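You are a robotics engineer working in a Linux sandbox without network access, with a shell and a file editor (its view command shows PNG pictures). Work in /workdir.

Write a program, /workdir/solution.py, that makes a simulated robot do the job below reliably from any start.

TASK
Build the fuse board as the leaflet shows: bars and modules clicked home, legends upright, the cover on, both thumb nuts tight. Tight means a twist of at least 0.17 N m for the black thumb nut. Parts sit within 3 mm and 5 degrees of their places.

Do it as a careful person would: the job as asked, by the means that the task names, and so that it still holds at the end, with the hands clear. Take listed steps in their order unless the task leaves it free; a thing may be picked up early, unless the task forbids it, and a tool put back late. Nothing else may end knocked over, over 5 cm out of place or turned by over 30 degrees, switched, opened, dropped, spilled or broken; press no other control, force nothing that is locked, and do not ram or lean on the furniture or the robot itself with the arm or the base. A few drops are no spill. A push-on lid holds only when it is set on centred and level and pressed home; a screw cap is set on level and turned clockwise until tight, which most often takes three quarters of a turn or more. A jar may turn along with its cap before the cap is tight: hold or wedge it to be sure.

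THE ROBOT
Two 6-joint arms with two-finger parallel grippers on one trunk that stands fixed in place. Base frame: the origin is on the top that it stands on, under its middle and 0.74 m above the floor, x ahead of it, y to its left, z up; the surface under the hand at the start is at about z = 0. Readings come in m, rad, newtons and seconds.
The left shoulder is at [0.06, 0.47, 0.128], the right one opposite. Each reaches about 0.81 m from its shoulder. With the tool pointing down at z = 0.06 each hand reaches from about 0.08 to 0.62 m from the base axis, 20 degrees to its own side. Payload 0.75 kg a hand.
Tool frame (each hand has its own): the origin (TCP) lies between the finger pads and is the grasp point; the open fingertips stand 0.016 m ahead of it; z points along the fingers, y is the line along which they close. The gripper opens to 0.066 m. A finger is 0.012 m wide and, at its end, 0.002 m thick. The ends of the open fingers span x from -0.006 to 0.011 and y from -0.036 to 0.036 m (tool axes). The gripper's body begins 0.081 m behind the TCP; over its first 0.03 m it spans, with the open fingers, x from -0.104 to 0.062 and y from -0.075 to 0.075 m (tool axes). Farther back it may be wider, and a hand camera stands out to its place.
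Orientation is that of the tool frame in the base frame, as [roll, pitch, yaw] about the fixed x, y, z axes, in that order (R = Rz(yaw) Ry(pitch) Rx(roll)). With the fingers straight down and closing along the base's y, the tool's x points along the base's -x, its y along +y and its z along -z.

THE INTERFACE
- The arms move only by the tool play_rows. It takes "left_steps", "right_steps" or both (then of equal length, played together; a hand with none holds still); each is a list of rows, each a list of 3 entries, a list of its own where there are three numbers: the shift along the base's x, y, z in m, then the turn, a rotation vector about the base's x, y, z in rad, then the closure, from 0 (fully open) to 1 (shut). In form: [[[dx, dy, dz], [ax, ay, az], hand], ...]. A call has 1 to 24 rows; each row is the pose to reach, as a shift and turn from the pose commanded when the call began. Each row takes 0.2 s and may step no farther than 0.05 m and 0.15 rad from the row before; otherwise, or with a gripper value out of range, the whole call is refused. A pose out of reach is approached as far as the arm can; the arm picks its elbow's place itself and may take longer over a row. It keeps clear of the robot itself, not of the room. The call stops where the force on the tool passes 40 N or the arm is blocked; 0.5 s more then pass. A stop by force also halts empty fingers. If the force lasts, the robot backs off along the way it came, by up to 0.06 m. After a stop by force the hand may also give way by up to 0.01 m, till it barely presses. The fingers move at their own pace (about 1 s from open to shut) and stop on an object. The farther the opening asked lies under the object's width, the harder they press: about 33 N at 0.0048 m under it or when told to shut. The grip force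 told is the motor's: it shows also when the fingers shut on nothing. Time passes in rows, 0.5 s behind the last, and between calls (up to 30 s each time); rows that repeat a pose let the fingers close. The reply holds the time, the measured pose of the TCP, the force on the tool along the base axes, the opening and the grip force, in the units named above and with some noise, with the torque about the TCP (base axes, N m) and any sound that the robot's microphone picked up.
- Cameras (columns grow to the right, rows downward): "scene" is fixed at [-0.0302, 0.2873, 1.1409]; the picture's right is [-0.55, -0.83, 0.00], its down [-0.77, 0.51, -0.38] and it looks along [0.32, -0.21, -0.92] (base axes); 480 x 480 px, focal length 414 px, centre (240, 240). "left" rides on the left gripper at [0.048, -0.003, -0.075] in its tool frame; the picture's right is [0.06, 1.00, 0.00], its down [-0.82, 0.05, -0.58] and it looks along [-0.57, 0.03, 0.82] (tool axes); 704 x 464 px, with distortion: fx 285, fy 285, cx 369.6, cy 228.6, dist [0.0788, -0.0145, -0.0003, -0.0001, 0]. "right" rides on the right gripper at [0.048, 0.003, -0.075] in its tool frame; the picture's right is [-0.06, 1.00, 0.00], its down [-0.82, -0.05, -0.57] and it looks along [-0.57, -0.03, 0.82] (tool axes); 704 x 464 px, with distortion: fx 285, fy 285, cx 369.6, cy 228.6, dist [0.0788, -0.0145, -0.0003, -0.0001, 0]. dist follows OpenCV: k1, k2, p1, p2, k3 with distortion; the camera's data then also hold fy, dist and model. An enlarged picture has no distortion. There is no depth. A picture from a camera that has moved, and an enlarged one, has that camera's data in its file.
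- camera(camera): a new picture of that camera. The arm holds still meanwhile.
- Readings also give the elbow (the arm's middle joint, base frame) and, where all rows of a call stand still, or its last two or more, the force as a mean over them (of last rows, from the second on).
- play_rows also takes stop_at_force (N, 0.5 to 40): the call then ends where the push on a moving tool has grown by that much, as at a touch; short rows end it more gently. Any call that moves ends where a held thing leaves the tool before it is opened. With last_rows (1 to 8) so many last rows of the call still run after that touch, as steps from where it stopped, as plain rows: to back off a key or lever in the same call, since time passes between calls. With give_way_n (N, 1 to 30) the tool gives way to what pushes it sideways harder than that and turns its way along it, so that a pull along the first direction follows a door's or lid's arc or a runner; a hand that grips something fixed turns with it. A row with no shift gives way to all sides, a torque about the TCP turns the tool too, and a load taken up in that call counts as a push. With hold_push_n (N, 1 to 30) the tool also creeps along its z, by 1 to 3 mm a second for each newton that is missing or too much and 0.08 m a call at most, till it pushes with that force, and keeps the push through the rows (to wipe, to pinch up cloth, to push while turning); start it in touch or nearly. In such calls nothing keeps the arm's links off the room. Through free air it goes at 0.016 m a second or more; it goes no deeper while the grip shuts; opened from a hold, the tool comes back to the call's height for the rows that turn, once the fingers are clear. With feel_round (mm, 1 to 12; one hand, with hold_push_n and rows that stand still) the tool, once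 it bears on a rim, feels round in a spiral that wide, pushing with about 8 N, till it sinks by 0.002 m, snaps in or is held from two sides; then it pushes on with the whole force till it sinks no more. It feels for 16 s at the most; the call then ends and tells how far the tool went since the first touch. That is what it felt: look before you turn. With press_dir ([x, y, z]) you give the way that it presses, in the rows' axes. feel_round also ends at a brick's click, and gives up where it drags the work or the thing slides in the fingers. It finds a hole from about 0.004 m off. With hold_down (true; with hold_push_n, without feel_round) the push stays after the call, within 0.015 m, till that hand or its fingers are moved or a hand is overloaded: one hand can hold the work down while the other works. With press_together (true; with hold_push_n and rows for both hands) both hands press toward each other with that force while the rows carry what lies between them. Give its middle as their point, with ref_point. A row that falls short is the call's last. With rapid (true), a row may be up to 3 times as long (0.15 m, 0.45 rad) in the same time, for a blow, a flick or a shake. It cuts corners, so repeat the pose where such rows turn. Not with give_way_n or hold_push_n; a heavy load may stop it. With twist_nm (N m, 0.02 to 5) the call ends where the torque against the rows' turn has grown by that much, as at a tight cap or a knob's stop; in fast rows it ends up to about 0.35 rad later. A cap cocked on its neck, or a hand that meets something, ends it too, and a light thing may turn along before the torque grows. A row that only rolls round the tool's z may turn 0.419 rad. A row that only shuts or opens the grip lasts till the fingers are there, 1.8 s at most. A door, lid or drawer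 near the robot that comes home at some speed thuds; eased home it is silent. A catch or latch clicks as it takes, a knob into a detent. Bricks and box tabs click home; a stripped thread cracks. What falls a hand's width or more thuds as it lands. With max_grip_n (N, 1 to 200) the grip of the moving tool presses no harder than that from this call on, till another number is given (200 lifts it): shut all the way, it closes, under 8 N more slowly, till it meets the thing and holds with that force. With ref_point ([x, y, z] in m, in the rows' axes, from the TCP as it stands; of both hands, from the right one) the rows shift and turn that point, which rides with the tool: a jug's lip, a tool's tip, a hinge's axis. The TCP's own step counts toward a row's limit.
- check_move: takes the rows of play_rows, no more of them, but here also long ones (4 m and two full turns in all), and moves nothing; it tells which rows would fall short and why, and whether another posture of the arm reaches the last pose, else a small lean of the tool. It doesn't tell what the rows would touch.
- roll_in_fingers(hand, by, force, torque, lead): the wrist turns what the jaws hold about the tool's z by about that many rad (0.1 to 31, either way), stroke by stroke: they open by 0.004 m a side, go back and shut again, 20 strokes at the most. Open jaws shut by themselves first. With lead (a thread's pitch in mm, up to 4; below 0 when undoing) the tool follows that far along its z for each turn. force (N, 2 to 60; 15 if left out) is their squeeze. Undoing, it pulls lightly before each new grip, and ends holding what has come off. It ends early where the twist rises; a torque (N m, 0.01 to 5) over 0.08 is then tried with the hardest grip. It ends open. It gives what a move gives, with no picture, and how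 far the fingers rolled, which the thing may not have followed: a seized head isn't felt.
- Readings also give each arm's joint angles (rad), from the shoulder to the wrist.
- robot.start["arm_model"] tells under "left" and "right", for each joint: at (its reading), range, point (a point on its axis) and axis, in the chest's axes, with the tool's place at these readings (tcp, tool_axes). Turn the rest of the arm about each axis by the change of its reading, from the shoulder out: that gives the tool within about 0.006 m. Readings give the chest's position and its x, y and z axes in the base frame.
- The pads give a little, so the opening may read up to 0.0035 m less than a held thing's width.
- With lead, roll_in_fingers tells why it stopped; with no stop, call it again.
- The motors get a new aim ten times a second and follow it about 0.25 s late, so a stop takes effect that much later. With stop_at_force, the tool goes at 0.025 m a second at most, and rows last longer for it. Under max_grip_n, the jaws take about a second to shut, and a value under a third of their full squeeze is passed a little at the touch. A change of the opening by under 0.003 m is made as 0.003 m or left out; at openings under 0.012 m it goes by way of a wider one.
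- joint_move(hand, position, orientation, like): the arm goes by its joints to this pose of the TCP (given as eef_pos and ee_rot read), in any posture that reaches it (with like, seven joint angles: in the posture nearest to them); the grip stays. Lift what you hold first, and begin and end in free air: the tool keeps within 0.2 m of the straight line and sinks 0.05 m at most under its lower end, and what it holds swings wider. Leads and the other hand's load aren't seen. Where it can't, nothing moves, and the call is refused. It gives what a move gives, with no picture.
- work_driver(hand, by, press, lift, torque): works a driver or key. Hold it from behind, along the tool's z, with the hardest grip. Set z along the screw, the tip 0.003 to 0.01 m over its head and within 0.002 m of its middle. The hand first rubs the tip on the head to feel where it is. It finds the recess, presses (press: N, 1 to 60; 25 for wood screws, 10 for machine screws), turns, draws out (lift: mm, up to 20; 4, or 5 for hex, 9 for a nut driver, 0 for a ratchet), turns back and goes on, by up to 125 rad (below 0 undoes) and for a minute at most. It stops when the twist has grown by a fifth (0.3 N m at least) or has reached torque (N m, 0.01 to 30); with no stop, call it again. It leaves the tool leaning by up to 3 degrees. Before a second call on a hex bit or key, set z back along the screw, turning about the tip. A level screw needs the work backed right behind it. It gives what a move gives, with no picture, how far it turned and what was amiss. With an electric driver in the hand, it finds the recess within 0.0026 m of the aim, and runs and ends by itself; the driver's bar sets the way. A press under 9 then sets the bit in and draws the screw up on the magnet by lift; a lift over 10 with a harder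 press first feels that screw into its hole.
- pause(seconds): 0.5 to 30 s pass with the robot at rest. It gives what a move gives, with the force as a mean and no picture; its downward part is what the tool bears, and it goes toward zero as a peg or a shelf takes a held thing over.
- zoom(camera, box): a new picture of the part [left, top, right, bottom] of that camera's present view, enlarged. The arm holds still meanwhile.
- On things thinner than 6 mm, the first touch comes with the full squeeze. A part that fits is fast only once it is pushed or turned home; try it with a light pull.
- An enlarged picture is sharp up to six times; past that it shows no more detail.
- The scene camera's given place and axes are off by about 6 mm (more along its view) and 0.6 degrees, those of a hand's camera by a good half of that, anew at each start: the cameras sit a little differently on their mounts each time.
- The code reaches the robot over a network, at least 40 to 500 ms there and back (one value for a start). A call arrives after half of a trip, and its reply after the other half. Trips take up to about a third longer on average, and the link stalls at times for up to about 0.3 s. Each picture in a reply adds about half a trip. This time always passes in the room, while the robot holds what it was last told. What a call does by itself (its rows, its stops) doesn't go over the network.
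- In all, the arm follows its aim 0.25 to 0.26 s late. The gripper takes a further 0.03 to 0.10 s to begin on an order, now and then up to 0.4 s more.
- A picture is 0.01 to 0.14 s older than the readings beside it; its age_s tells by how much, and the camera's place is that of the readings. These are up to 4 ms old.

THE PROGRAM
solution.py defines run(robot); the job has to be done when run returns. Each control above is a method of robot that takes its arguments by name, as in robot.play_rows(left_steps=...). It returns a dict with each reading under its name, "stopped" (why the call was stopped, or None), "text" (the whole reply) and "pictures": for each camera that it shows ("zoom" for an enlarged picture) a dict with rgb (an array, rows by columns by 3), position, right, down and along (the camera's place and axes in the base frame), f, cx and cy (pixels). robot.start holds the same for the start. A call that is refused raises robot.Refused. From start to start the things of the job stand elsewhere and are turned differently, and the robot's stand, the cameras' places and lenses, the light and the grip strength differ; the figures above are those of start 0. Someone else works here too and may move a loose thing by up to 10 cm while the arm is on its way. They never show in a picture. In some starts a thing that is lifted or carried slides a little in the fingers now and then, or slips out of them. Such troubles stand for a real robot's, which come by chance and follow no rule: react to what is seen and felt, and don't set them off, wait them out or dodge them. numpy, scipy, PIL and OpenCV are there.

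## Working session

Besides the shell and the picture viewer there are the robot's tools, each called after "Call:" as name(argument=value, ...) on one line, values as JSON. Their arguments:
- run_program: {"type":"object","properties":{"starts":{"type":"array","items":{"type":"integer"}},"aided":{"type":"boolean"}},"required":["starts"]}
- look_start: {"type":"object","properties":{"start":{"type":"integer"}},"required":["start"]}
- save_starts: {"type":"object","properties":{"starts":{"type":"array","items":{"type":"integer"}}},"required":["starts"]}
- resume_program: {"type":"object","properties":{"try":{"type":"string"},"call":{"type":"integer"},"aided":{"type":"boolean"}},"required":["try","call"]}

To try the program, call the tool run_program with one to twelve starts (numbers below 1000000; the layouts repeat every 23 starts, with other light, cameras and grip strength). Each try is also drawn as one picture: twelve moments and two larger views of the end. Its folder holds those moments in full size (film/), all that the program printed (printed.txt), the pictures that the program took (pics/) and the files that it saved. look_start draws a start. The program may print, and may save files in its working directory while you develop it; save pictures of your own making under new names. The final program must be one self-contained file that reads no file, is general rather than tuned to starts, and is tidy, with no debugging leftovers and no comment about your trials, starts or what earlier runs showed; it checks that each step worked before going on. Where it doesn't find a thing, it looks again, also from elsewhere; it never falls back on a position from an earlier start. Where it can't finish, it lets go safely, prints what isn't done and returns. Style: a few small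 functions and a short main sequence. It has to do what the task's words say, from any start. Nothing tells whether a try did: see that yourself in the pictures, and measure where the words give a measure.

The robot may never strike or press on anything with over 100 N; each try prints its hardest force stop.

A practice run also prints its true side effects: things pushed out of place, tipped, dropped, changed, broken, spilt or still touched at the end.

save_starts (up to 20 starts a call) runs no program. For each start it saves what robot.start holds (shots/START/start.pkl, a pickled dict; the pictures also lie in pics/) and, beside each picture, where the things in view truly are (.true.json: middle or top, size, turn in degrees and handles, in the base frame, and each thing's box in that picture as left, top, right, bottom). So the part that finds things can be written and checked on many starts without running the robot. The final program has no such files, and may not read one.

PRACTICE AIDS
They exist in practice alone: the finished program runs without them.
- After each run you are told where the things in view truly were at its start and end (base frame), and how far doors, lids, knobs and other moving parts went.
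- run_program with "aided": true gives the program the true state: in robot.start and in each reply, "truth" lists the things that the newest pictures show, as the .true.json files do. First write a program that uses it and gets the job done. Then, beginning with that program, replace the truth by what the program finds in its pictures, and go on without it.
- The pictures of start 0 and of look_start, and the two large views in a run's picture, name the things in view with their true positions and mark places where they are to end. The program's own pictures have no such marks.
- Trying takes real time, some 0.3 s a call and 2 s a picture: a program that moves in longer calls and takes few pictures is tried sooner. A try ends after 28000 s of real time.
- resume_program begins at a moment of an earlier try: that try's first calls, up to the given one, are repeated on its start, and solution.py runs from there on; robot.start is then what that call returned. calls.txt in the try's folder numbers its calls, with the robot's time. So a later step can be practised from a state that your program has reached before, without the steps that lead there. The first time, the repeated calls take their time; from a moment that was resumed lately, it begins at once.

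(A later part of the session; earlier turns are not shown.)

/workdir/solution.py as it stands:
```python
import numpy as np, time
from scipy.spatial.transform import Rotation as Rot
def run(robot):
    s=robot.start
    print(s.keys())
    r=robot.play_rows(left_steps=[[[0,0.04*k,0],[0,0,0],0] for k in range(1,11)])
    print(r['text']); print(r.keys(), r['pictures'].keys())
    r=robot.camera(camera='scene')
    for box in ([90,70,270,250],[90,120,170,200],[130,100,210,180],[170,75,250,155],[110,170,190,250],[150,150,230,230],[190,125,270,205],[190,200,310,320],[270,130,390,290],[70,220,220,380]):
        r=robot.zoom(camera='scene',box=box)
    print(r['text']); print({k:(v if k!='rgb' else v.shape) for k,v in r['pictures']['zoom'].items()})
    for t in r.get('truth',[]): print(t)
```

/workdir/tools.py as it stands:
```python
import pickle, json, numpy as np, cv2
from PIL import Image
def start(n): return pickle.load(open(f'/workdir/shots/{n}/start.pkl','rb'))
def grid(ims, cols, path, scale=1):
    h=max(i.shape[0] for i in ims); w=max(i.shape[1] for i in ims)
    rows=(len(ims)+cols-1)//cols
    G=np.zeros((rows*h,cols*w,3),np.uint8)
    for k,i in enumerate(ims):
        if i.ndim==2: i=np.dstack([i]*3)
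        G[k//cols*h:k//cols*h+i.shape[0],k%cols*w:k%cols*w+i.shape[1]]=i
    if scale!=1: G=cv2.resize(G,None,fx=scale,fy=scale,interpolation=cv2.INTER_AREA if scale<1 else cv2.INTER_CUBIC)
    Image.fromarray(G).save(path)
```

```bash
cd /workdir; ls -R runs/003_start0 | head -70; head -40 runs/003_start0/printed.txt; cat runs/003_start0/calls.txt
```

```text
runs/003_start0:
calls.txt
film
film.png
pics
printed.txt
solution.py

runs/003_start0/film:
00_0s.png
01_0s.png
02_0s.png
03_3s.png
04_3s.png
05_3s.png
06_3s.png
07_3s.png
08_3s.png
09_5s.png
10_5s.png
11_5s.png

runs/003_start0/pics:
000_left.json
000_left.png
000_right.json
000_right.png
000_scene.json
000_scene.png
002_scene.json
002_scene.png
003_zoom.json
003_zoom.png
004_zoom.json
004_zoom.png
005_zoom.json
005_zoom.png
006_zoom.json
006_zoom.png
007_zoom.json
007_zoom.png
008_zoom.json
008_zoom.png
009_zoom.json
009_zoom.png
010_zoom.json
010_zoom.png
011_zoom.json
011_zoom.png
012_zoom.json
012_zoom.png
dict_keys(['stopped', 'text', 't', 'left_eef_pos', 'left_ee_rot', 'left_contact_force', 'left_ft_torque', 'left_grip_width', 'left_grasp_force', 'left_joint angles', 'left_elbow', 'right_eef_pos', 'right_ee_rot', 'right_contact_force', 'right_ft_torque', 'right_grip_width', 'right_grasp_force', 'right_joint angles', 'right_elbow', 'chest position', 'chest axes', 'truth', 'pictures', 'arm_model'])
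t: 2.6
left_eef_pos: [0.3452, 0.4734, 0.2232]
left_ee_rot: [-3.14, -0.023, 3.138]
left_contact_force: [5.2, 0.3, 1.7]
left_ft_torque: [-0.02, 0.13, 0.04]
left_grip_width: 0.066
left_grasp_force: 0.1
left_joint angles: [-0.014, -0.229, 0.0, 1.834, 0.002, 1.559, -0.017]
left_elbow: [0.05, 0.47, 0.434]
right_eef_pos: [0.3531, -0.2711, 0.2227]
right_ee_rot: [-3.133, -0.01, -3.138]
right_contact_force: [0.0, 0.4, 0.3]
right_ft_torque: [0.0, 0.06, 0.01]
right_grip_width: 0.066
right_grasp_force: 0.2
right_joint angles: [0.597, -0.009, 0.0, 1.6, 0.0, 1.564, 0.592]
right_elbow: [0.107, -0.4379, 0.4289]
left joints allow a turn about the tool's z of: [2.967, -2.967]
chest position: [0.0001, -0.0, 0.1281]
chest axes: [[1.0, 0.0, 0.0], [0.0, 1.0, 0.0], [0.0, 0.0, 1.0]]
dict_keys(['stopped', 'text', 't', 'left_eef_pos', 'left_ee_rot', 'left_contact_force', 'left_ft_torque', 'left_grip_width', 'left_grasp_force', 'left_joint angles', 'left_elbow', 'right_eef_pos', 'right_ee_rot', 'right_contact_force', 'right_ft_torque', 'right_grip_width', 'right_grasp_force', 'right_joint angles', 'right_elbow', "left joints allow a turn about the tool's z of", 'chest position', 'chest axes', 'truth', 'pictures']) dict_keys([])
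3.00 times; it has an f, cx and cy of its own
{'position': array([-0.0302,  0.2873,  1.1409]), 'right': array([-0.5541, -0.8325,  0.    ]), 'down': array([-0.7692,  0.5119, -0.3825]), 'along': array([ 0.3184, -0.2119, -0.924 ]), 'f': 1242.1, 'cx': 525.0, 'cy': 60.0, 'age_s': 0.031, 'rgb': (480, 480, 3)}
{'name': 'slide-in grommet', 'centre': [0.5, 0.437, 0.021], 'size': [0.034, 0.012, 0.025], 'yaw': 35.0, 'tilt': 0, 'foot_top_z': [0.009, 0.034]}
{'name': 'slide-in grommet', 'centre': [0.44, 0.441, 0.021], 'size': [0.034, 0.012, 0.025], 'yaw': -83.0, 'tilt': 0, 'foot_top_z': [0.009, 0.034]}
{'name': 'slide-in grommet', 'centre': [0.532, 0.315, 0.011], 'size': [0.034, 0.012, 0.025], 'yaw': -137.0, 'tilt': 99, 'foot_top_z': [0.0, 0.022]}
{'name': 'slide-in grommet', 'centre': [0.492, 0.184, 0.021], 'size': [0.034, 0.012, 0.025], 'yaw': 110.0, 'tilt': 0, 'foot_top_z': [0.009, 0.034]}
{'name': 'orange busbar', 'centre': [0.483, -0.339, 0.021], 'size': [0.18, 0.025, 0.024], 'yaw': 110.0, 'tilt': 0, 'foot_top_z': [0.009, 0.033]}
{'name': 'fuse board cover', 'centre': [0.297, 0.362, 0.033], 'size': [0.27, 0.19, 0.047], 'yaw': 78.0, 'tilt': 0, 'foot_top_z': [0.009, 0.056]}
{'name': 'blue neutral bar', 'centre': [0.485, 0.074, 0.016], 'size': [0.076, 0.014, 0.024], 'yaw': 83.0, 'tilt': 90, 'foot_top_z': [0.009, 0.023]}
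{'name': 'green earth bar', 'centre': [0.48, -0.021, 0.021], 'size': [0.076, 0.014, 0.024], 'yaw': -90.0, 'tilt': 0, 'foot_top_z': [0.009, 0.033]}
{'name': 'red main switch', 'centre': [0.169, -0.129, 0.024], 'size': [0.036, 0.082, 0.076], 'yaw': -180.0, 'tilt': 90, 'foot_top_z': [0.0, 0.049]}
{'name': 'white trip switch', 'centre': [0.37, -0.155, 0.047], 'size': [0.036, 0.082, 0.076], 'yaw': -90.0, 'tilt': 0, 'foot_top_z': [0.009, 0.085]}
{'name': 'black breaker', 'centre': [0.37, -0.318, 0.047], 'size': [0.018, 0.082, 0.076], 'yaw': -90.0, 'tilt': 0, 'foot_top_z': [0.009, 0.085]}
{'name': 'purple breaker', 'centre': [0.245, -0.22, 0.047], 'size': [0.018, 0.082, 0.076], 'yaw': -90.0, 'tilt': 0, 'foot_top_z': [0.009, 0.085]}
{'name': 'purple breaker', 'centre': [0.37, -0.367, 0.047], 'size': [0.018, 0.082, 0.076], 'yaw': -90.0, 'tilt': 0, 'foot_top_z': [0.009, 0.085]}
{'name': 'yellow breaker', 'centre': [0.245, -0.318, 0.047], 'size': [0.018, 0.082, 0.076], 'yaw': -90.0, 'tilt': 0, 'foot_top_z': [0.009, 0.085]}
{'name': 'blue breaker', 'centre': [0.37, -0.269, 0.047], 'size': [0.018, 0.082, 0.076], 'yaw': -90.0, 'tilt': 0, 'foot_top_z': [0.009, 0.085]}
{'name': 'blue breaker', 'centre': [0.245, -0.367, 0.047], 'size': [0.018, 0.082, 0.076], 'yaw': -90.0, 'tilt': 0, 'foot_top_z': [0.009, 0.085]}
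1 2.6 s play_rows
2 2.8 s camera
3 3.0 s zoom
4 3.2 s zoom
5 3.5 s zoom
6 3.7 s zoom
7 4.0 s zoom
8 4.2 s zoom
9 4.4 s zoom
10 4.6 s zoom
11 4.8 s zoom
12 5.1 s zoom
```

```bash
cd /workdir; cat >> tools.py <<'E'
import glob
def im(p): return np.array(Image.open(p).convert('RGB'))
def rd(n): return sorted(glob.glob(f'/workdir/runs/{n:03d}_*'))[0]
def pics(n): return sorted(glob.glob(rd(n)+'/pics/*.png'))
E
python3 -c "
from tools import *
P=pics(3)
grid([im(p) for p in P[4:13]],3,'v/a.png')"
```

```text
(no output)
```

View /workdir/v/a.png

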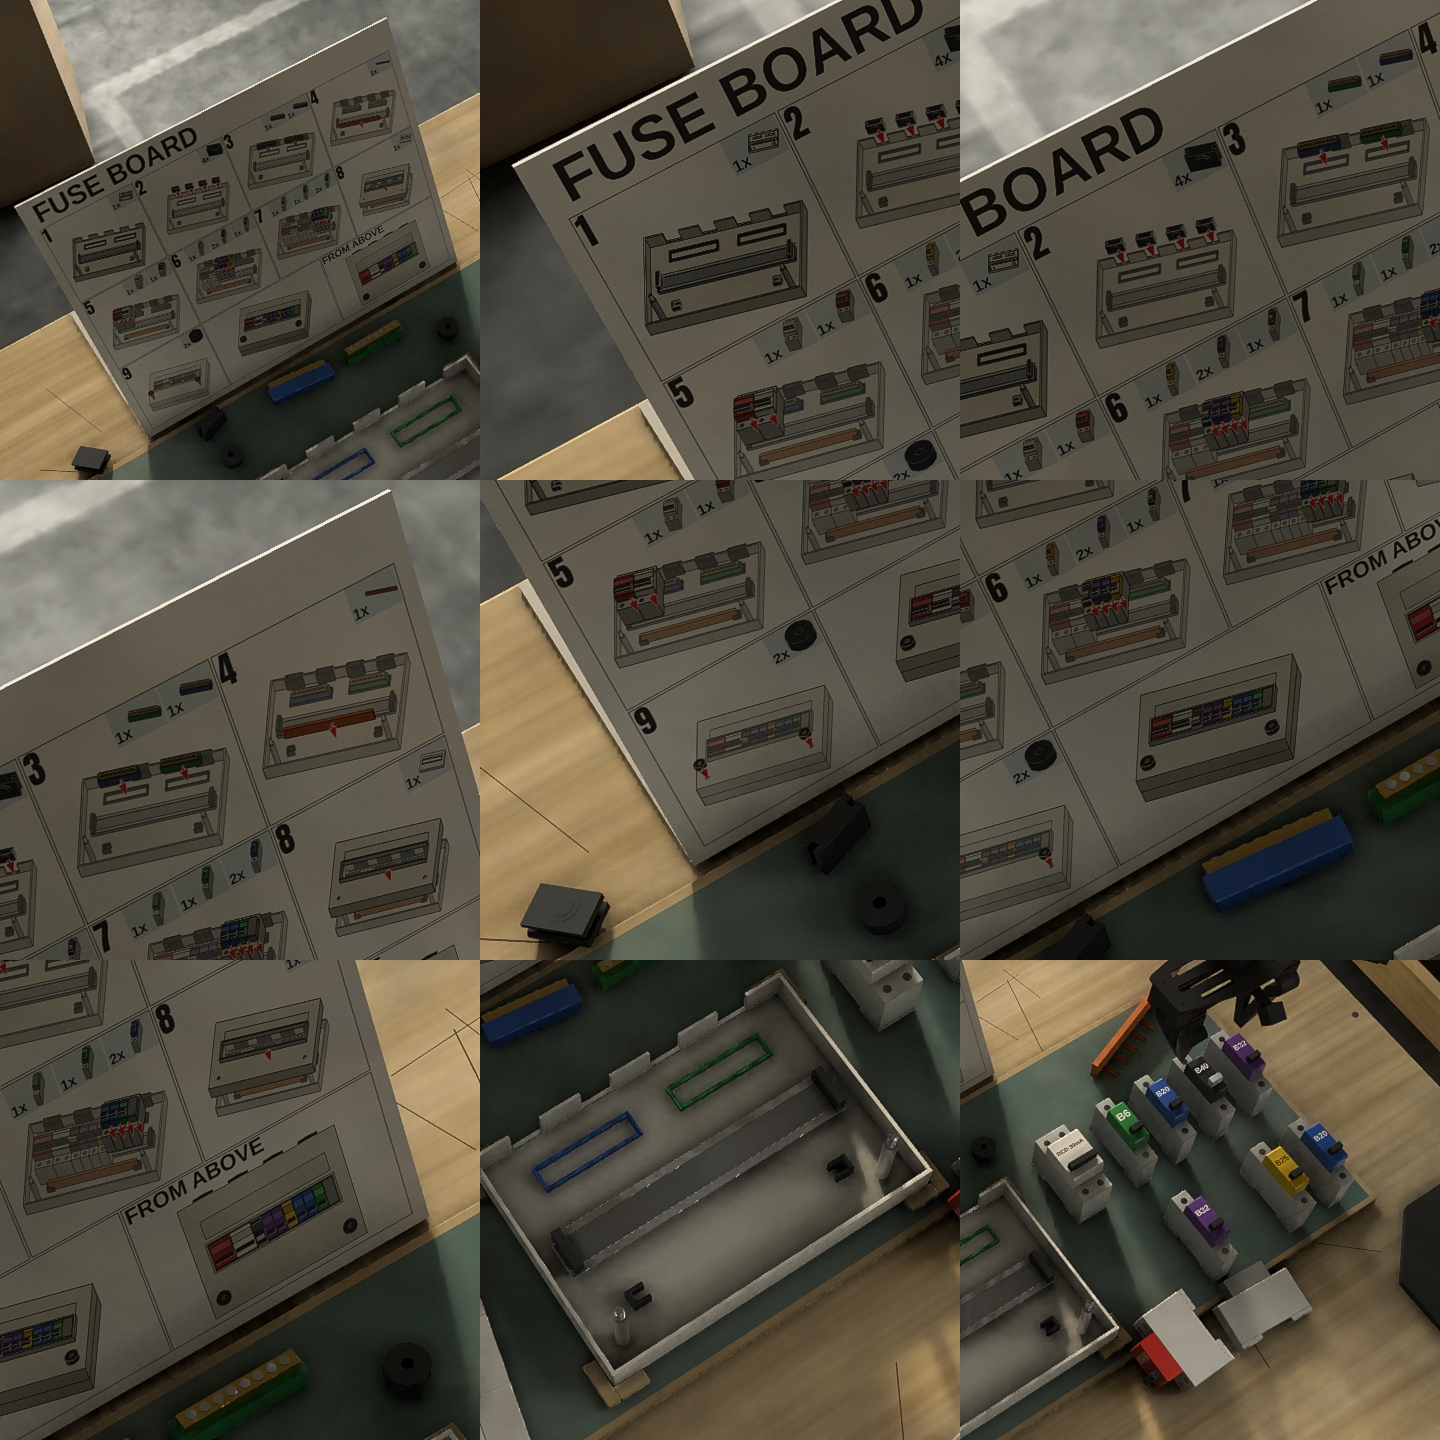

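```bash
cd /workdir; python3 -c "
from tools import *
for n in range(23):
    T=json.load(open(f'shots/{n}/pics/000_scene.true.json'))['things']
    s=start(n)
    print(n, 'L',s['left_eef_pos'],'R',s['right_eef_pos'],'cam',s['pictures']['scene']['position'],s['pictures']['scene']['f'],s['pictures']['left']['f'], s['chest position'], s['arm_model']['left']['point'][0])
    out=[]
    for t in T:
        if 'breaker' in t['name'] and t['yaw']==-90 and t['tilt']==0: continue
        out.append('%s(%.0f,%.0f,%.0f|%.0f|%d)'%(t['name'].split()[0][:5],*(np.array(t['centre'])*1000),t['yaw'],t['tilt']))
    print('   ',' '.join(out))
"
```

```text
0 L [0.3446, 0.0735, 0.2206] R [0.3531, -0.2712, 0.2227] cam [-0.0302  0.2873  1.1409] 414.0 285.0 [0.0001, -0.0, 0.1281] [0.06, 0.47, -0.048]
    slide(500,437,21|35|0) slide(440,441,21|-83|0) slide(532,315,11|-137|99) slide(492,184,21|110|0) orang(483,-339,21|110|0) fuse(297,362,33|78|0) blue(485,74,16|83|90) green(480,-21,21|-90|0) red(169,-129,24|-180|90) white(370,-155,47|-90|0)
1 L [0.3447, 0.0729, 0.2203] R [0.2904, -0.2014, 0.2948] cam [0.0411 0.6102 0.9911] 528.9 285.0 [-0.0001, -0.0, 0.1279] [0.06, 0.47, -0.048]
    slide(505,297,21|79|0) slide(452,348,21|-139|0) slide(467,487,21|-144|0) slide(500,169,21|85|0) orang(455,-295,21|-84|0) fuse(305,345,33|-90|0) blue(480,101,21|-90|0) green(431,95,16|-100|90) red(153,-70,23|151|81) white(376,-155,27|-108|90)
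2 L [0.3504, 0.0368, 0.2199] R [0.3081, -0.283, 0.3106] cam [-0.4484  1.0934  1.4077] 659.4 285.0 [-0.0, -0.0001, 0.1281] [0.06, 0.47, -0.048]
    slide(419,402,21|90|0) slide(485,427,21|127|0) slide(433,271,21|92|0) slide(475,247,21|-90|0) orang(527,-303,20|-166|5) fuse(305,345,33|-90|0) blue(442,151,16|90|90) green(441,47,16|-79|90) red(135,-184,22|-178|95) white(370,-155,47|-90|0)
3 L [0.3479, 0.0585, 0.2201] R [0.3673, -0.1966, 0.2219] cam [-0.7686  1.0732  1.2725] 659.4 285.0 [-0.0001, -0.0001, 0.1279] [0.06, 0.47, -0.048]
    slide(434,456,21|-74|0) slide(509,509,6|27|90) slide(444,318,21|-36|0) slide(426,257,21|-76|0) orang(517,-344,21|-118|0) fuse(305,345,33|-90|0) blue(461,123,16|149|90) green(430,-20,16|89|90) red(151,49,23|180|86) white(349,-141,27|113|90)
4 L [0.2882, -0.0039, 0.2198] R [0.3071, -0.2841, 0.2993] cam [-0.1444  0.6495  0.8484] 393.4 285.0 [0.0001, 0.0001, 0.1281] [0.06, 0.47, -0.048]
    slide(441,478,21|25|0) slide(432,306,21|109|0) slide(511,401,21|23|0) slide(450,246,21|-143|0) orang(273,-436,13|-6|90) fuse(305,345,33|-90|0) blue(480,101,21|-90|0) green(469,-93,16|76|90) red(152,-135,22|180|97) white(370,-155,47|-90|0)
5 L [0.3505, 0.0374, 0.2198] R [0.2782, -0.2182, 0.3222] cam [-0.3205  0.9623  1.5339] 659.4 285.0 [-0.0001, 0.0001, 0.1281] [0.06, 0.47, -0.048]
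    slide(538,311,6|115|90) slide(507,455,21|15|0) slide(315,203,21|3|0) slide(475,247,21|-90|0) orang(471,-286,21|106|0) fuse(297,381,33|96|0) blue(459,85,16|-128|90) green(452,-47,16|-52|90) red(146,-152,22|175|90) white(370,-155,47|-90|0)
6 L [0.3443, 0.0751, 0.2209] R [0.3084, -0.1713, 0.2462] cam [-0.1747  0.9122  1.2009] 590.1 285.0 [0.0, -0.0001, 0.1279] [0.06, 0.47, -0.048]
    slide(528,480,18|24|20) slide(460,472,21|85|0) slide(508,403,21|116|0) slide(475,247,21|-90|0) orang(450,-360,21|89|0) fuse(275,407,33|-119|0) blue(453,60,16|-42|90) green(480,-21,21|-90|0) red(144,39,22|169|95) white(370,-155,47|-90|0)
7 L [0.2875, 0.019, 0.2208] R [0.3129, -0.2779, 0.3182] cam [-0.1906  0.4464  0.9961] 499.0 285.0 [0.0001, 0.0, 0.1279] [0.06, 0.47, -0.048]
    slide(486,303,21|163|0) slide(509,392,21|3|0) slide(432,343,21|-161|0) slide(482,197,21|-120|0) orang(460,-356,21|99|0) fuse(305,345,33|-90|0) blue(432,127,16|78|90) green(459,-43,16|-34|90) red(155,69,22|180|98) white(380,-147,27|-111|90)
8 L [0.3964, 0.4695, 0.2621] R [0.3641, -0.3983, 0.2658] cam [-0.0352  0.5886  0.9938] 449.1 285.0 [0.0, -0.0001, 0.1281] [0.06, 0.47, -0.048]
    slide(509,463,6|157|90) slide(447,243,21|105|0) slide(503,238,21|-83|0) slide(475,197,21|-90|0) orang(468,-382,21|99|0) fuse(309,365,33|-94|0) blue(442,72,16|105|90) green(469,-79,16|116|90) red(164,-193,24|180|96) white(424,-222,27|-101|90)
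9 L [0.3904, 0.6201, 0.2104] R [0.3715, -0.2966, 0.2228] cam [0.0249 0.8671 0.8341] 526.5 285.0 [0.0, 0.0001, 0.128] [0.06, 0.47, -0.048]
    slide(499,374,21|-151|0) slide(433,285,21|77|0) slide(452,362,21|-121|0) orang(377,-409,21|178|0) fuse(305,345,33|-90|0) blue(480,101,21|-90|0) green(452,-48,16|-40|90) red(245,-155,47|-90|0) white(370,-155,47|-90|0)
10 L [0.2886, 0.0125, 0.2203] R [0.2845, -0.2099, 0.3009] cam [-0.5967  0.9293  1.4035] 659.4 285.0 [-0.0, -0.0001, 0.128] [0.06, 0.47, -0.048]
    slide(486,409,21|-2|0) slide(529,300,6|-84|90) slide(423,355,21|-81|0) slide(436,236,21|-25|0) orang(501,-301,21|44|0) fuse(305,345,33|-90|0) blue(480,101,21|-90|0) green(480,-21,21|-90|0) red(221,-151,27|-176|90) white(394,-173,27|-91|90)
11 L [0.3494, 0.0479, 0.22] R [0.3096, -0.2811, 0.2665] cam [-0.5447  1.4337  1.0638] 659.4 285.0 [0.0, -0.0, 0.1282] [0.06, 0.47, -0.048]
    slide(513,414,21|-108|0) slide(533,313,6|-102|90) slide(441,511,6|-175|90) slide(412,243,21|82|0) orang(494,-349,21|119|0) fuse(297,425,33|100|0) blue(457,67,16|9|90) green(474,-49,16|96|90) red(187,-167,27|162|90) white(370,-155,47|-90|0)
12 L [0.3388, 0.0951, 0.2211] R [0.3025, -0.1819, 0.2936] cam [-0.4883  0.9812  1.4761] 659.4 285.0 [-0.0001, -0.0002, 0.128] [0.06, 0.47, -0.048]
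    slide(484,505,6|-170|90) slide(475,424,21|123|0) slide(523,289,19|-148|26) slide(489,233,21|-66|0) orang(442,-231,21|-89|0) fuse(305,345,33|-90|0) blue(440,-11,16|-72|90) green(471,57,16|-7|90) red(153,-155,23|180|92) white(293,-147,27|54|90)
13 L [0.2874, 0.0216, 0.2203] R [0.3196, -0.2692, 0.3044] cam [-0.2834  0.7362  1.1633] 658.2 285.0 [-0.0001, 0.0001, 0.1281] [0.06, 0.47, -0.048]
    slide(435,395,21|147|0) slide(432,442,21|-9|0) slide(522,340,19|149|27) slide(448,231,21|23|0) orang(402,-413,21|174|0) fuse(305,345,33|-90|0) blue(485,46,16|73|90) green(432,13,16|-95|90) red(245,-155,47|-90|0) white(370,-155,47|-90|0)
14 L [0.3451, 0.0691, 0.2207] R [0.358, -0.2144, 0.2218] cam [-0.162   1.0538  1.0986] 629.2 285.0 [0.0001, 0.0, 0.128] [0.06, 0.47, -0.048]
    slide(510,446,21|-164|0) slide(447,298,21|100|0) slide(427,413,21|-99|0) slide(475,247,21|-90|0) orang(515,-289,21|119|10) fuse(281,411,33|-84|0) blue(462,159,16|-91|90) green(436,47,16|117|90) red(156,-58,24|180|86) white(370,-155,47|-90|0)
15 L [0.2875, 0.0225, 0.2205] R [0.2799, -0.2154, 0.3178] cam [-0.3314  0.7088  1.2481] 626.4 285.0 [0.0, -0.0, 0.1278] [0.06, 0.47, -0.048]
    slide(445,449,21|25|0) slide(486,288,21|160|0) slide(437,313,21|41|0) slide(461,233,21|-68|0) orang(499,-372,21|-78|0) fuse(305,345,33|-90|0) blue(447,64,16|97|90) green(480,-21,21|-90|0) red(157,-30,24|-180|84) white(405,-146,27|-108|90)
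16 L [0.2872, 0.0151, 0.2201] R [0.3844, -0.262, 0.2218] cam [-0.1157  0.697   1.0049] 461.4 285.0 [0.0002, -0.0, 0.128] [0.06, 0.47, -0.048]
    slide(459,432,21|35|0) slide(466,363,21|-60|0) slide(493,315,21|-44|0) slide(453,249,21|159|0) orang(491,-352,21|94|0) fuse(303,461,33|104|0) blue(449,46,16|35|90) green(441,-30,16|-50|90) red(159,-143,23|179|81) white(370,-155,47|-90|0)
17 L [0.2884, -0.0053, 0.2197] R [0.3435, -0.3938, 0.2454] cam [-0.06    0.5657  0.8995] 462.8 285.0 [-0.0, 0.0002, 0.1281] [0.06, 0.47, -0.048]
    slide(507,226,21|155|0) slide(513,332,21|-74|0) slide(434,269,21|36|0) slide(438,168,21|10|0) orang(479,-300,21|-90|0) fuse(305,295,33|-90|0) blue(436,5,16|71|90) green(456,-92,16|178|90) red(164,-186,24|180|88) white(370,-205,47|-90|0)
18 L [0.3401, 0.0918, 0.2564] R [0.3518, -0.2235, 0.2222] cam [-0.0568  0.9752  1.0459] 650.8 285.0 [-0.0, -0.0, 0.128] [0.06, 0.47, -0.048]
    slide(427,499,19|79|24) slide(477,360,21|-6|0) slide(434,439,21|-21|0) slide(475,247,21|-90|0) orang(519,-229,21|-177|6) fuse(305,345,33|-90|0) blue(460,137,16|159|90) green(464,6,16|-128|90) red(202,-166,27|-174|90) white(377,-150,27|136|90)
19 L [0.279, 0.0727, 0.2745] R [0.3389, -0.2435, 0.254] cam [-0.3014  0.6869  1.1467] 621.8 285.0 [-0.0001, 0.0, 0.1281] [0.06, 0.47, -0.048]
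    slide(536,316,6|-76|90) slide(431,362,21|153|0) slide(432,305,21|-32|0) slide(462,223,21|-7|0) orang(517,-256,21|-147|0) fuse(305,345,33|-90|0) blue(460,120,16|-16|90) green(444,-39,16|93|90) red(146,-51,18|0|90) white(369,-141,27|2|90)
20 L [0.3893, 0.623, 0.2113] R [0.3349, -0.2928, 0.2495] cam [-0.0456  0.3367  1.1983] 506.4 285.0 [-0.0001, 0.0001, 0.1278] [0.06, 0.47, -0.048]
    slide(534,306,11|41|98) slide(498,368,21|121|0) slide(437,382,21|176|0) slide(432,259,21|99|0) orang(504,-361,21|-102|0) fuse(305,345,33|-90|0) blue(480,101,21|-90|0) green(439,9,16|74|90) red(162,-146,23|180|100) white(331,-141,27|-113|90)
21 L [0.3511, 0.0334, 0.2198] R [0.3656, -0.3485, 0.2974] cam [0.04   0.7962 0.8416] 513.6 285.0 [0.0001, 0.0002, 0.1281] [0.06, 0.47, -0.048]
    slide(535,304,6|-122|90) slide(458,515,12|2|0) slide(438,436,21|118|0) slide(431,246,21|-150|0) orang(485,-317,21|-93|0) fuse(305,345,33|-90|0) blue(458,123,16|-47|90) green(480,-21,21|-90|0) red(153,-150,23|180|87) white(370,-155,47|-90|0)
22 L [0.2879, 0.0188, 0.2208] R [0.3725, -0.3319, 0.292] cam [-0.1819  0.671   1.2756] 642.2 285.0 [-0.0001, -0.0, 0.128] [0.06, 0.47, -0.048]
    slide(433,357,21|50|0) slide(536,441,6|130|90) slide(497,301,21|-50|0) slide(439,255,21|165|0) orang(504,-322,21|-138|0) fuse(305,345,33|-90|0) blue(465,146,16|-9|90) green(480,-21,21|-90|0) red(245,-155,47|-90|0) white(438,-121,27|114|90)
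```

View /workdir/v/b.png

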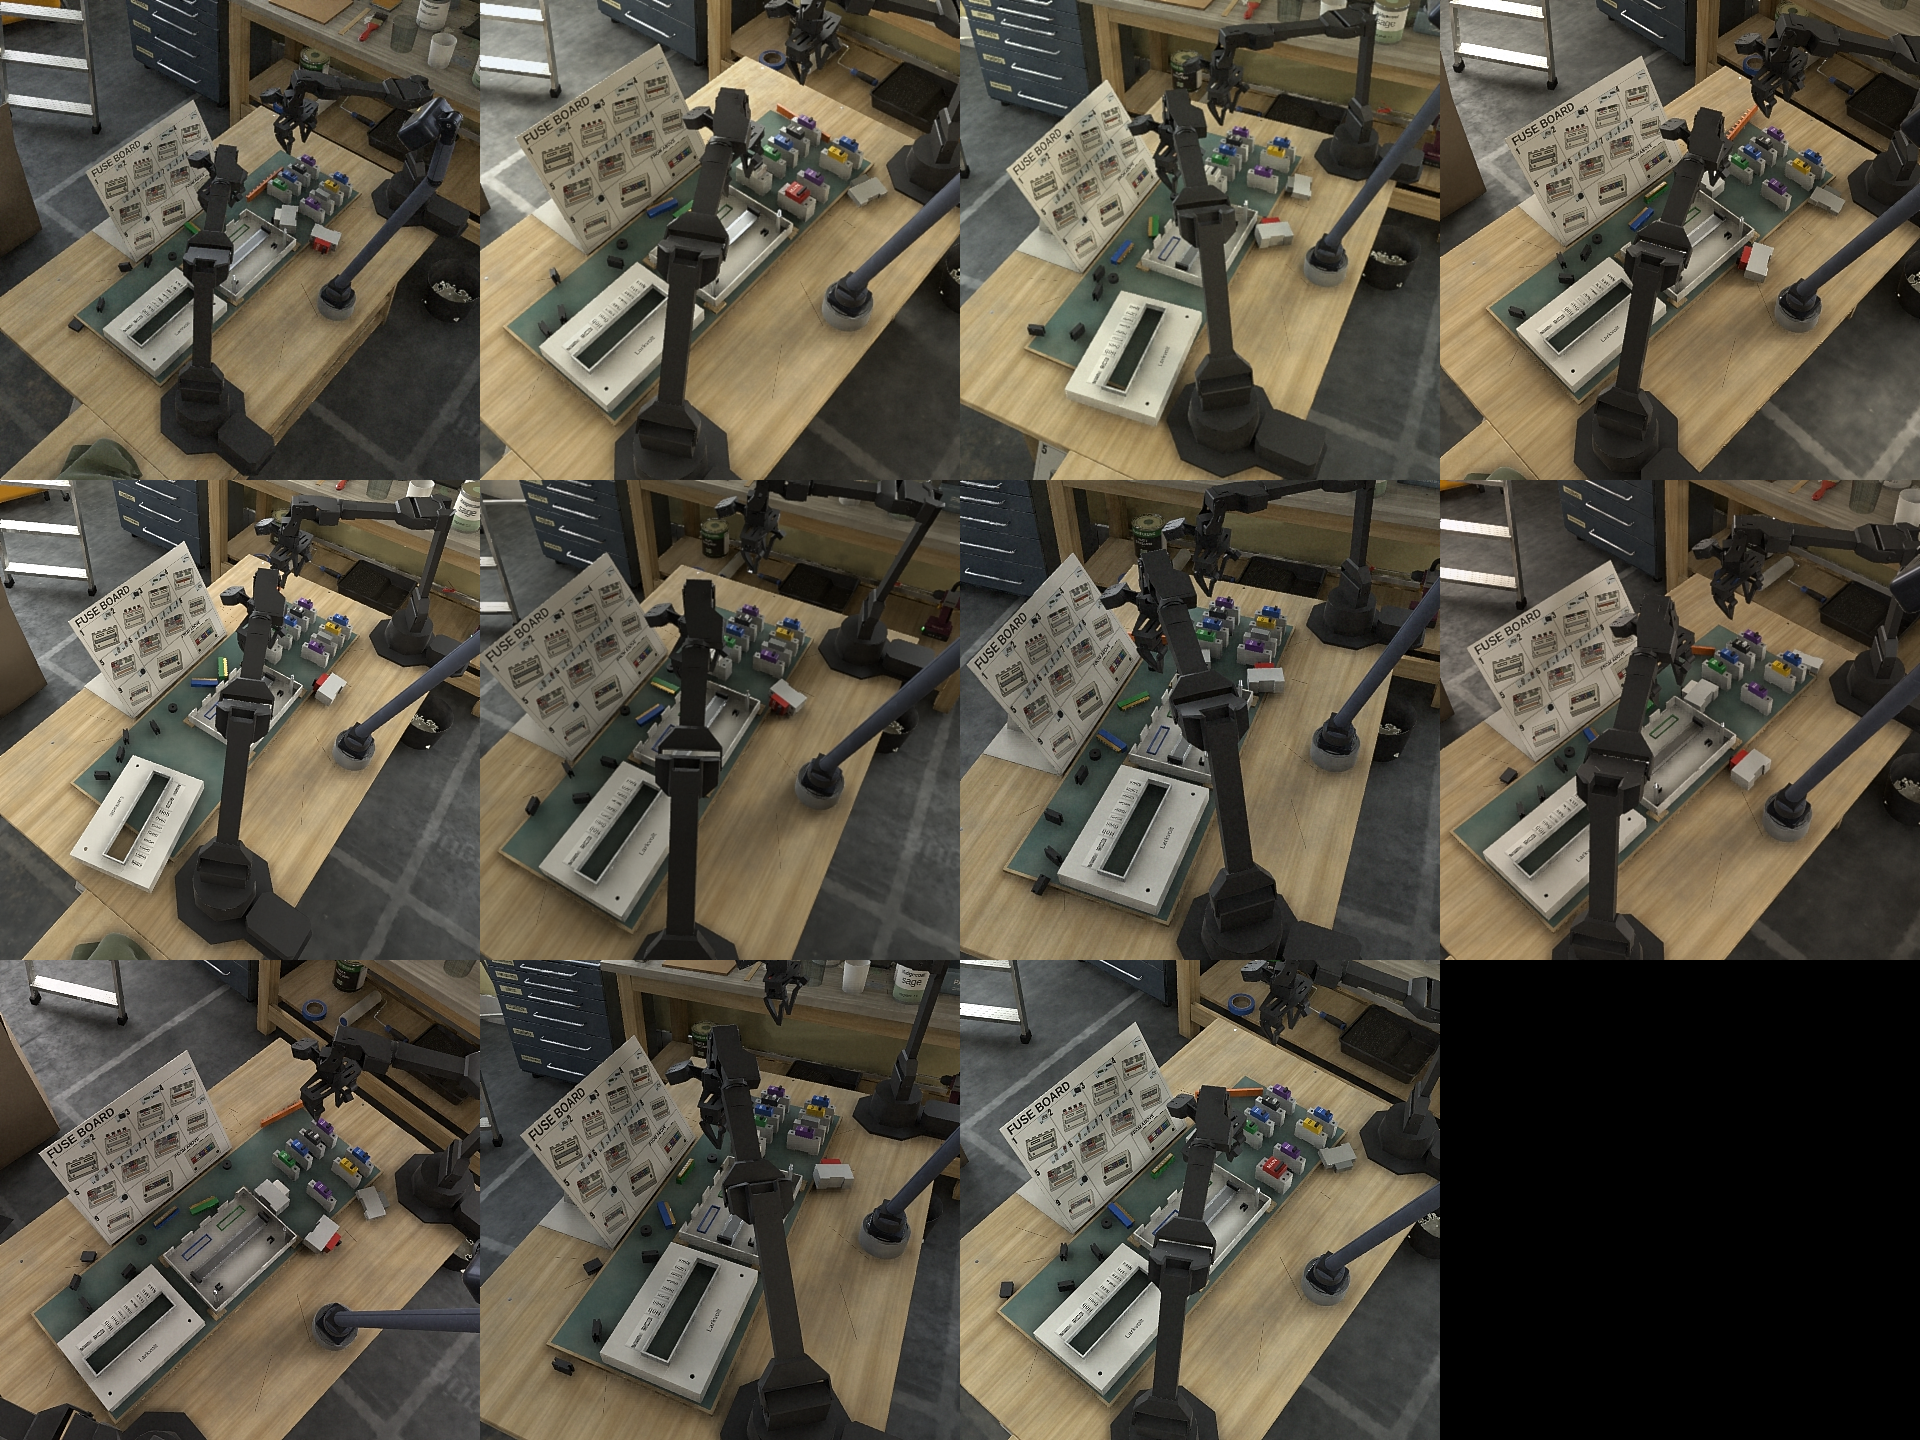

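```bash
cd /workdir; cat > explib.py <<'E'
import numpy as np, time, pickle
from scipy.spatial.transform import Rotation as Rot
DOWN=np.diag([-1.,1,-1])
def Rz(a): return Rot.from_euler('z',a,degrees=True).as_matrix()
def Ry(a): return Rot.from_euler('y',a,degrees=True).as_matrix()
def Rx(a): return Rot.from_euler('x',a,degrees=True).as_matrix()
class X:
    def __init__(s,robot):
        s.robot=robot; s.r=robot.start; s.g={'left':0,'right':0}; s.log=[]; s.n=0
    def call(s,name,**k):
        r=getattr(s.robot,name)(**k); s.n+=1
        if 'left_eef_pos' in r: s.r=r
        s.log.append(dict(n=s.n,name=name,args=k,r={a:b for a,b in r.items() if a!='pictures'},pics={c:{a:b for a,b in p.items() if a!='rgb'} for c,p in r['pictures'].items()},state={a:b for a,b in s.r.items() if a not in('pictures','truth')}))
        return r
    def pose(s,h): return np.array(s.r[h+'_eef_pos']),Rot.from_euler('xyz',s.r[h+'_ee_rot']).as_matrix()
    def rel(s,h,d,w=(0,0,0),g=None,step=0.04,**k):
        d=np.array(d,float); w=np.array(w,float)
        if g is not None: s.g[h]=g
        n=max(1,int(np.ceil(max(np.linalg.norm(d)/step,np.linalg.norm(w)/0.14))))
        m=int(np.ceil(n/24)); n=int(np.ceil(n/m))
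        for _ in range(m):
            r=s.call('play_rows',**{h+'_steps':[[list(d*i/n/m),list(w*i/n/m),s.g[h]] for i in range(1,n+1)]},**k)
            if r['stopped']: print('stopped',r['stopped']); break
        return r
    def go(s,h,p,R,g=None,**k):
        p0,R0=s.pose(h)
        r=s.rel(h,np.array(p)-p0,Rot.from_matrix(R@R0.T).as_rotvec(),g,**k)
        p1,R1=s.pose(h)
        print(s.n,'go',h,np.round(p,3),'err',np.round((p1-p)*1000,1),np.round(np.degrees(Rot.from_matrix(R1@R.T).as_rotvec()),1),r[h+'_contact_force'],'t',r['t'])
        return r
    def cam(s,c): return s.call('camera',camera=c)
    def zoom(s,c,box): return s.call('zoom',camera=c,box=box)
    def save(s): pickle.dump(s.log,open('log.pkl','wb'))
E
cat > exp.py <<'E'
def run(robot):
    x=X(robot); t0=time.time()
    try:
        x.go('left',[0.30,0.30,0.25],DOWN)
        x.go('right',[0.22,0.05,0.2],DOWN)
        r=x.cam('right'); print(r['text'])
        r=x.zoom('right',[0,0,704,464]); print(r['text'],{k:(v if k!='rgb' else v.shape) for k,v in r['pictures']['zoom'].items()})
        r=x.zoom('right',[200,0,540,230]); print(r['text'],{k:(v if k!='rgb' else v.shape) for k,v in r['pictures']['zoom'].items()})
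        r=x.zoom('right',[300,100,400,200]); print(r['text'],{k:(v if k!='rgb' else v.shape) for k,v in r['pictures']['zoom'].items()})
        x.go('right',[0.22,0.05,0.2],Ry(25)@DOWN); x.cam('right')
        x.go('right',[0.30,-0.02,0.15],Rz(90)@DOWN); x.cam('right')
        x.go('right',[0.30,0.05,0.12],Rz(90)@DOWN); x.cam('right')
        x.go('right',[0.30,0.05,0.12],Rz(90)@DOWN,g=1); x.cam('right')
        x.cam('scene')
        x.zoom('scene',[140,100,290,250])
    finally:
        x.save(); print(time.time()-t0)
E
cat explib.py exp.py > solution.py
```

```text
(no output)
```

Call:
run_program(starts=[13])

```text
start 13: the program ran to its end; ended at 14 s after 16 calls; force stops 0; side effects: none; picture: runs/004_start13/film.png
truly, at the start (base frame, m): slide-in grommet middle [0.435, 0.395, 0.021], turned 147.0 degrees; slide-in grommet middle [0.432, 0.442, 0.021], turned -9.0 degrees; slide-in grommet middle [0.522, 0.34, 0.019], turned 149.0 degrees; slide-in grommet middle [0.448, 0.231, 0.021], turned 23.0 degrees; orange busbar middle [0.402, -0.413, 0.021], turned 174.0 degrees; fuse board cover middle [0.305, 0.345, 0.033], turned -90.0 degrees; blue neutral bar middle [0.485, 0.046, 0.016], turned 73.0 degrees; green earth bar middle [0.432, 0.013, 0.016], turned -95.0 degrees; red main switch middle [0.245, -0.155, 0.047], turned -90.0 degrees; white trip switch middle [0.37, -0.155, 0.047], turned -90.0 degrees; black breaker middle [0.37, -0.318, 0.047], turned -90.0 degrees; purple breaker middle [0.245, -0.22, 0.047], turned -90.0 degrees; purple breaker middle [0.37, -0.367, 0.047], turned -90.0 degrees; yellow breaker middle [0.245, -0.318, 0.047], turned -90.0 degrees; blue breaker middle [0.37, -0.269, 0.047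], turned -90.0 degrees; blue breaker middle [0.245, -0.367, 0.047], turned -90.0 degrees
truly, at the end (base frame, m): slide-in grommet middle [0.435, 0.395, 0.021], turned 147.0 degrees; slide-in grommet middle [0.432, 0.442, 0.021], turned -9.0 degrees; slide-in grommet middle [0.522, 0.34, 0.019], turned 149.0 degrees; slide-in grommet middle [0.448, 0.231, 0.021], turned 23.0 degrees; orange busbar middle [0.402, -0.413, 0.021], turned 174.0 degrees; fuse board cover middle [0.305, 0.345, 0.033], turned -90.0 degrees; blue neutral bar middle [0.485, 0.046, 0.016], turned 73.0 degrees; green earth bar middle [0.432, 0.013, 0.016], turned -95.0 degrees; red main switch middle [0.245, -0.155, 0.047], turned -90.0 degrees; white trip switch middle [0.37, -0.155, 0.047], turned -90.0 degrees; black breaker middle [0.37, -0.318, 0.047], turned -90.0 degrees; purple breaker middle [0.245, -0.22, 0.047], turned -90.0 degrees; purple breaker middle [0.37, -0.367, 0.047], turned -90.0 degrees; yellow breaker middle [0.245, -0.318, 0.047], turned -90.0 degrees; blue breaker middle [0.37, -0.269, 0.047], turned -90.0 degrees; blue breaker middle [0.245, -0.367, 0.047], turned -90.0 degrees
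1 go left [0.3  0.3  0.25] err [ 4.8 -1.   4. ] [-0.4 -0.   0.2] [3.8, -2.6, 1.1] t 2.2
2 go right [0.22 0.05 0.2 ] err [ 0.1 -4.3  0.1] [-0.1 -0.1  0.1] [-1.7, -6.2, -1.6] t 4.8
taken
1.04 times; it has an f, cx and cy of its own {'position': array([0.1708, 0.0476, 0.2755]), 'right': array([ 0.0589,  0.9983, -0.0021]), 'down': array([ 0.8156, -0.0469,  0.5767]), 'along': array([ 0.5756, -0.0357, -0.8169]), 'f': 295.2, 'cx': 357.8, 'cy': 227.0, 'age_s': 0.038, 'rgb': (461, 704, 3)}
2.09 times; it has an f, cx and cy of its own {'position': array([0.1708, 0.0476, 0.2755]), 'right': array([ 0.0589,  0.9983, -0.0021]), 'down': array([ 0.8156, -0.0469,  0.5767]), 'along': array([ 0.5756, -0.0357, -0.8169]), 'f': 594.9, 'cx': 351.1, 'cy': 457.7, 'age_s': 0.044, 'rgb': (461, 704, 3)}
4.69 times; it has an f, cx and cy of its own {'position': array([0.1708, 0.0476, 0.2755]), 'right': array([ 0.0589,  0.9983, -0.0021]), 'down': array([ 0.8156, -0.0469,  0.5767]), 'along': array([ 0.5756, -0.0357, -0.8169]), 'f': 1337.8, 'cx': 443.1, 'cy': 594.1, 'age_s': 0.043, 'rgb': (461, 704, 3)}
7 go right [0.22 0.05 0.2 ] err [-0.3 -4.3 -0.1] [ -0.2 -24.3   0.2] [-0.4, -3.8, -0.4] t 6.5
9 go right [ 0.3  -0.02  0.15] err [  0.7  -3.6 -11. ] [-1.9  1.9 -0.3] [4.6, 10.0, 0.9] t 10.1
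11 go right [0.3  0.05 0.12] err [-2.2 -3.8  9.8] [ 1.1 -0.3  0.7] [-3.9, -7.3, -1.8] t 11.3
13 go right [0.3  0.05 0.12] err [1.9 1.6 0.6] [ 0.1 -0.3 -0.5] [-0.3, 0.1, 0.7] t 12.9
12.559119462966919
```

```bash
cd /workdir; ls runs; cat runs/*_start13/printed.txt; ls runs/*_start13 runs/*_start13/pics
```

```text
003_start0
004_start13
1 go left [0.3  0.3  0.25] err [ 4.8 -1.   4. ] [-0.4 -0.   0.2] [3.8, -2.6, 1.1] t 2.2
2 go right [0.22 0.05 0.2 ] err [ 0.1 -4.3  0.1] [-0.1 -0.1  0.1] [-1.7, -6.2, -1.6] t 4.8
taken
1.04 times; it has an f, cx and cy of its own {'position': array([0.1708, 0.0476, 0.2755]), 'right': array([ 0.0589,  0.9983, -0.0021]), 'down': array([ 0.8156, -0.0469,  0.5767]), 'along': array([ 0.5756, -0.0357, -0.8169]), 'f': 295.2, 'cx': 357.8, 'cy': 227.0, 'age_s': 0.038, 'rgb': (461, 704, 3)}
2.09 times; it has an f, cx and cy of its own {'position': array([0.1708, 0.0476, 0.2755]), 'right': array([ 0.0589,  0.9983, -0.0021]), 'down': array([ 0.8156, -0.0469,  0.5767]), 'along': array([ 0.5756, -0.0357, -0.8169]), 'f': 594.9, 'cx': 351.1, 'cy': 457.7, 'age_s': 0.044, 'rgb': (461, 704, 3)}
4.69 times; it has an f, cx and cy of its own {'position': array([0.1708, 0.0476, 0.2755]), 'right': array([ 0.0589,  0.9983, -0.0021]), 'down': array([ 0.8156, -0.0469,  0.5767]), 'along': array([ 0.5756, -0.0357, -0.8169]), 'f': 1337.8, 'cx': 443.1, 'cy': 594.1, 'age_s': 0.043, 'rgb': (461, 704, 3)}
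7 go right [0.22 0.05 0.2 ] err [-0.3 -4.3 -0.1] [ -0.2 -24.3   0.2] [-0.4, -3.8, -0.4] t 6.5
9 go right [ 0.3  -0.02  0.15] err [  0.7  -3.6 -11. ] [-1.9  1.9 -0.3] [4.6, 10.0, 0.9] t 10.1
11 go right [0.3  0.05 0.12] err [-2.2 -3.8  9.8] [ 1.1 -0.3  0.7] [-3.9, -7.3, -1.8] t 11.3
13 go right [0.3  0.05 0.12] err [1.9 1.6 0.6] [ 0.1 -0.3 -0.5] [-0.3, 0.1, 0.7] t 12.9
12.559119462966919
runs/004_start13:
calls.txt
film
film.png
log.pkl
pics
printed.txt
solution.py

runs/004_start13/pics:
000_left.json
000_left.png
000_right.json
000_right.png
000_scene.json
000_scene.png
003_right.json
003_right.png
004_zoom.json
004_zoom.png
006_zoom.json
006_zoom.png
007_zoom.json
007_zoom.png
009_right.json
009_right.png
011_right.json
011_right.png
014_right.json
014_right.png
016_right.json
016_right.png
017_scene.json
017_scene.png
018_zoom.json
018_zoom.png
```

```bash
cd /workdir; cat runs/004*/calls.txt; python3 -c "
from tools import *
P=pics(4)
grid([im(p) for p in P[3:]],3,'v/a.png')
L=pickle.load(open(rd(4)+'/log.pkl','rb'))
print(L[6]['r']['text'])"
```

```text
1 2.2 s play_rows
2 4.8 s play_rows
3 4.9 s camera
4 5.1 s zoom
5 5.4 s zoom
6 5.6 s zoom
7 6.5 s play_rows
8 6.6 s camera
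9 10.1 s play_rows
10 10.2 s camera
11 11.3 s play_rows
12 11.5 s camera
13 12.9 s play_rows
14 13.0 s camera
15 13.2 s camera
16 13.4 s zoom
t: 6.5
left_eef_pos: [0.3038, 0.2994, 0.2533]
left_ee_rot: [-3.135, -0.002, -3.138]
left_contact_force: [3.8, -2.7, 2.0]
left_ft_torque: [-0.05, -0.11, 0.0]
left_grip_width: 0.066
left_grasp_force: 0.1
left_joint angles: [0.606, -0.202, 0.0, 1.71, 0.007, 1.634, 0.609]
left_elbow: [0.058, 0.4709, 0.434]
right_eef_pos: [0.2197, 0.0457, 0.1999]
right_ee_rot: [-3.138, -0.012, -3.138]
right_contact_force: [-0.4, -3.8, -0.4]
right_ft_torque: [0.13, -0.07, -0.03]
right_grip_width: 0.066
right_grasp_force: 0.1
right_joint angles: [1.267, 0.878, 0.0, 0.262, 0.012, 2.011, 1.267]
right_elbow: [0.1411, -0.2139, 0.274]
right hand out of reach, approached as far as the arm can: row 1 (row 1: the arm is stretched; short by 0.001 m and 0.087 rad)
right joints allow a turn about the tool's z of: [1.745, -4.189]
chest position: [-0.0001, 0.0001, 0.1281]
chest axes: [[1.0, 0.0, 0.0], [0.0, 1.0, 0.0], [0.0, 0.0, 1.0]]
```

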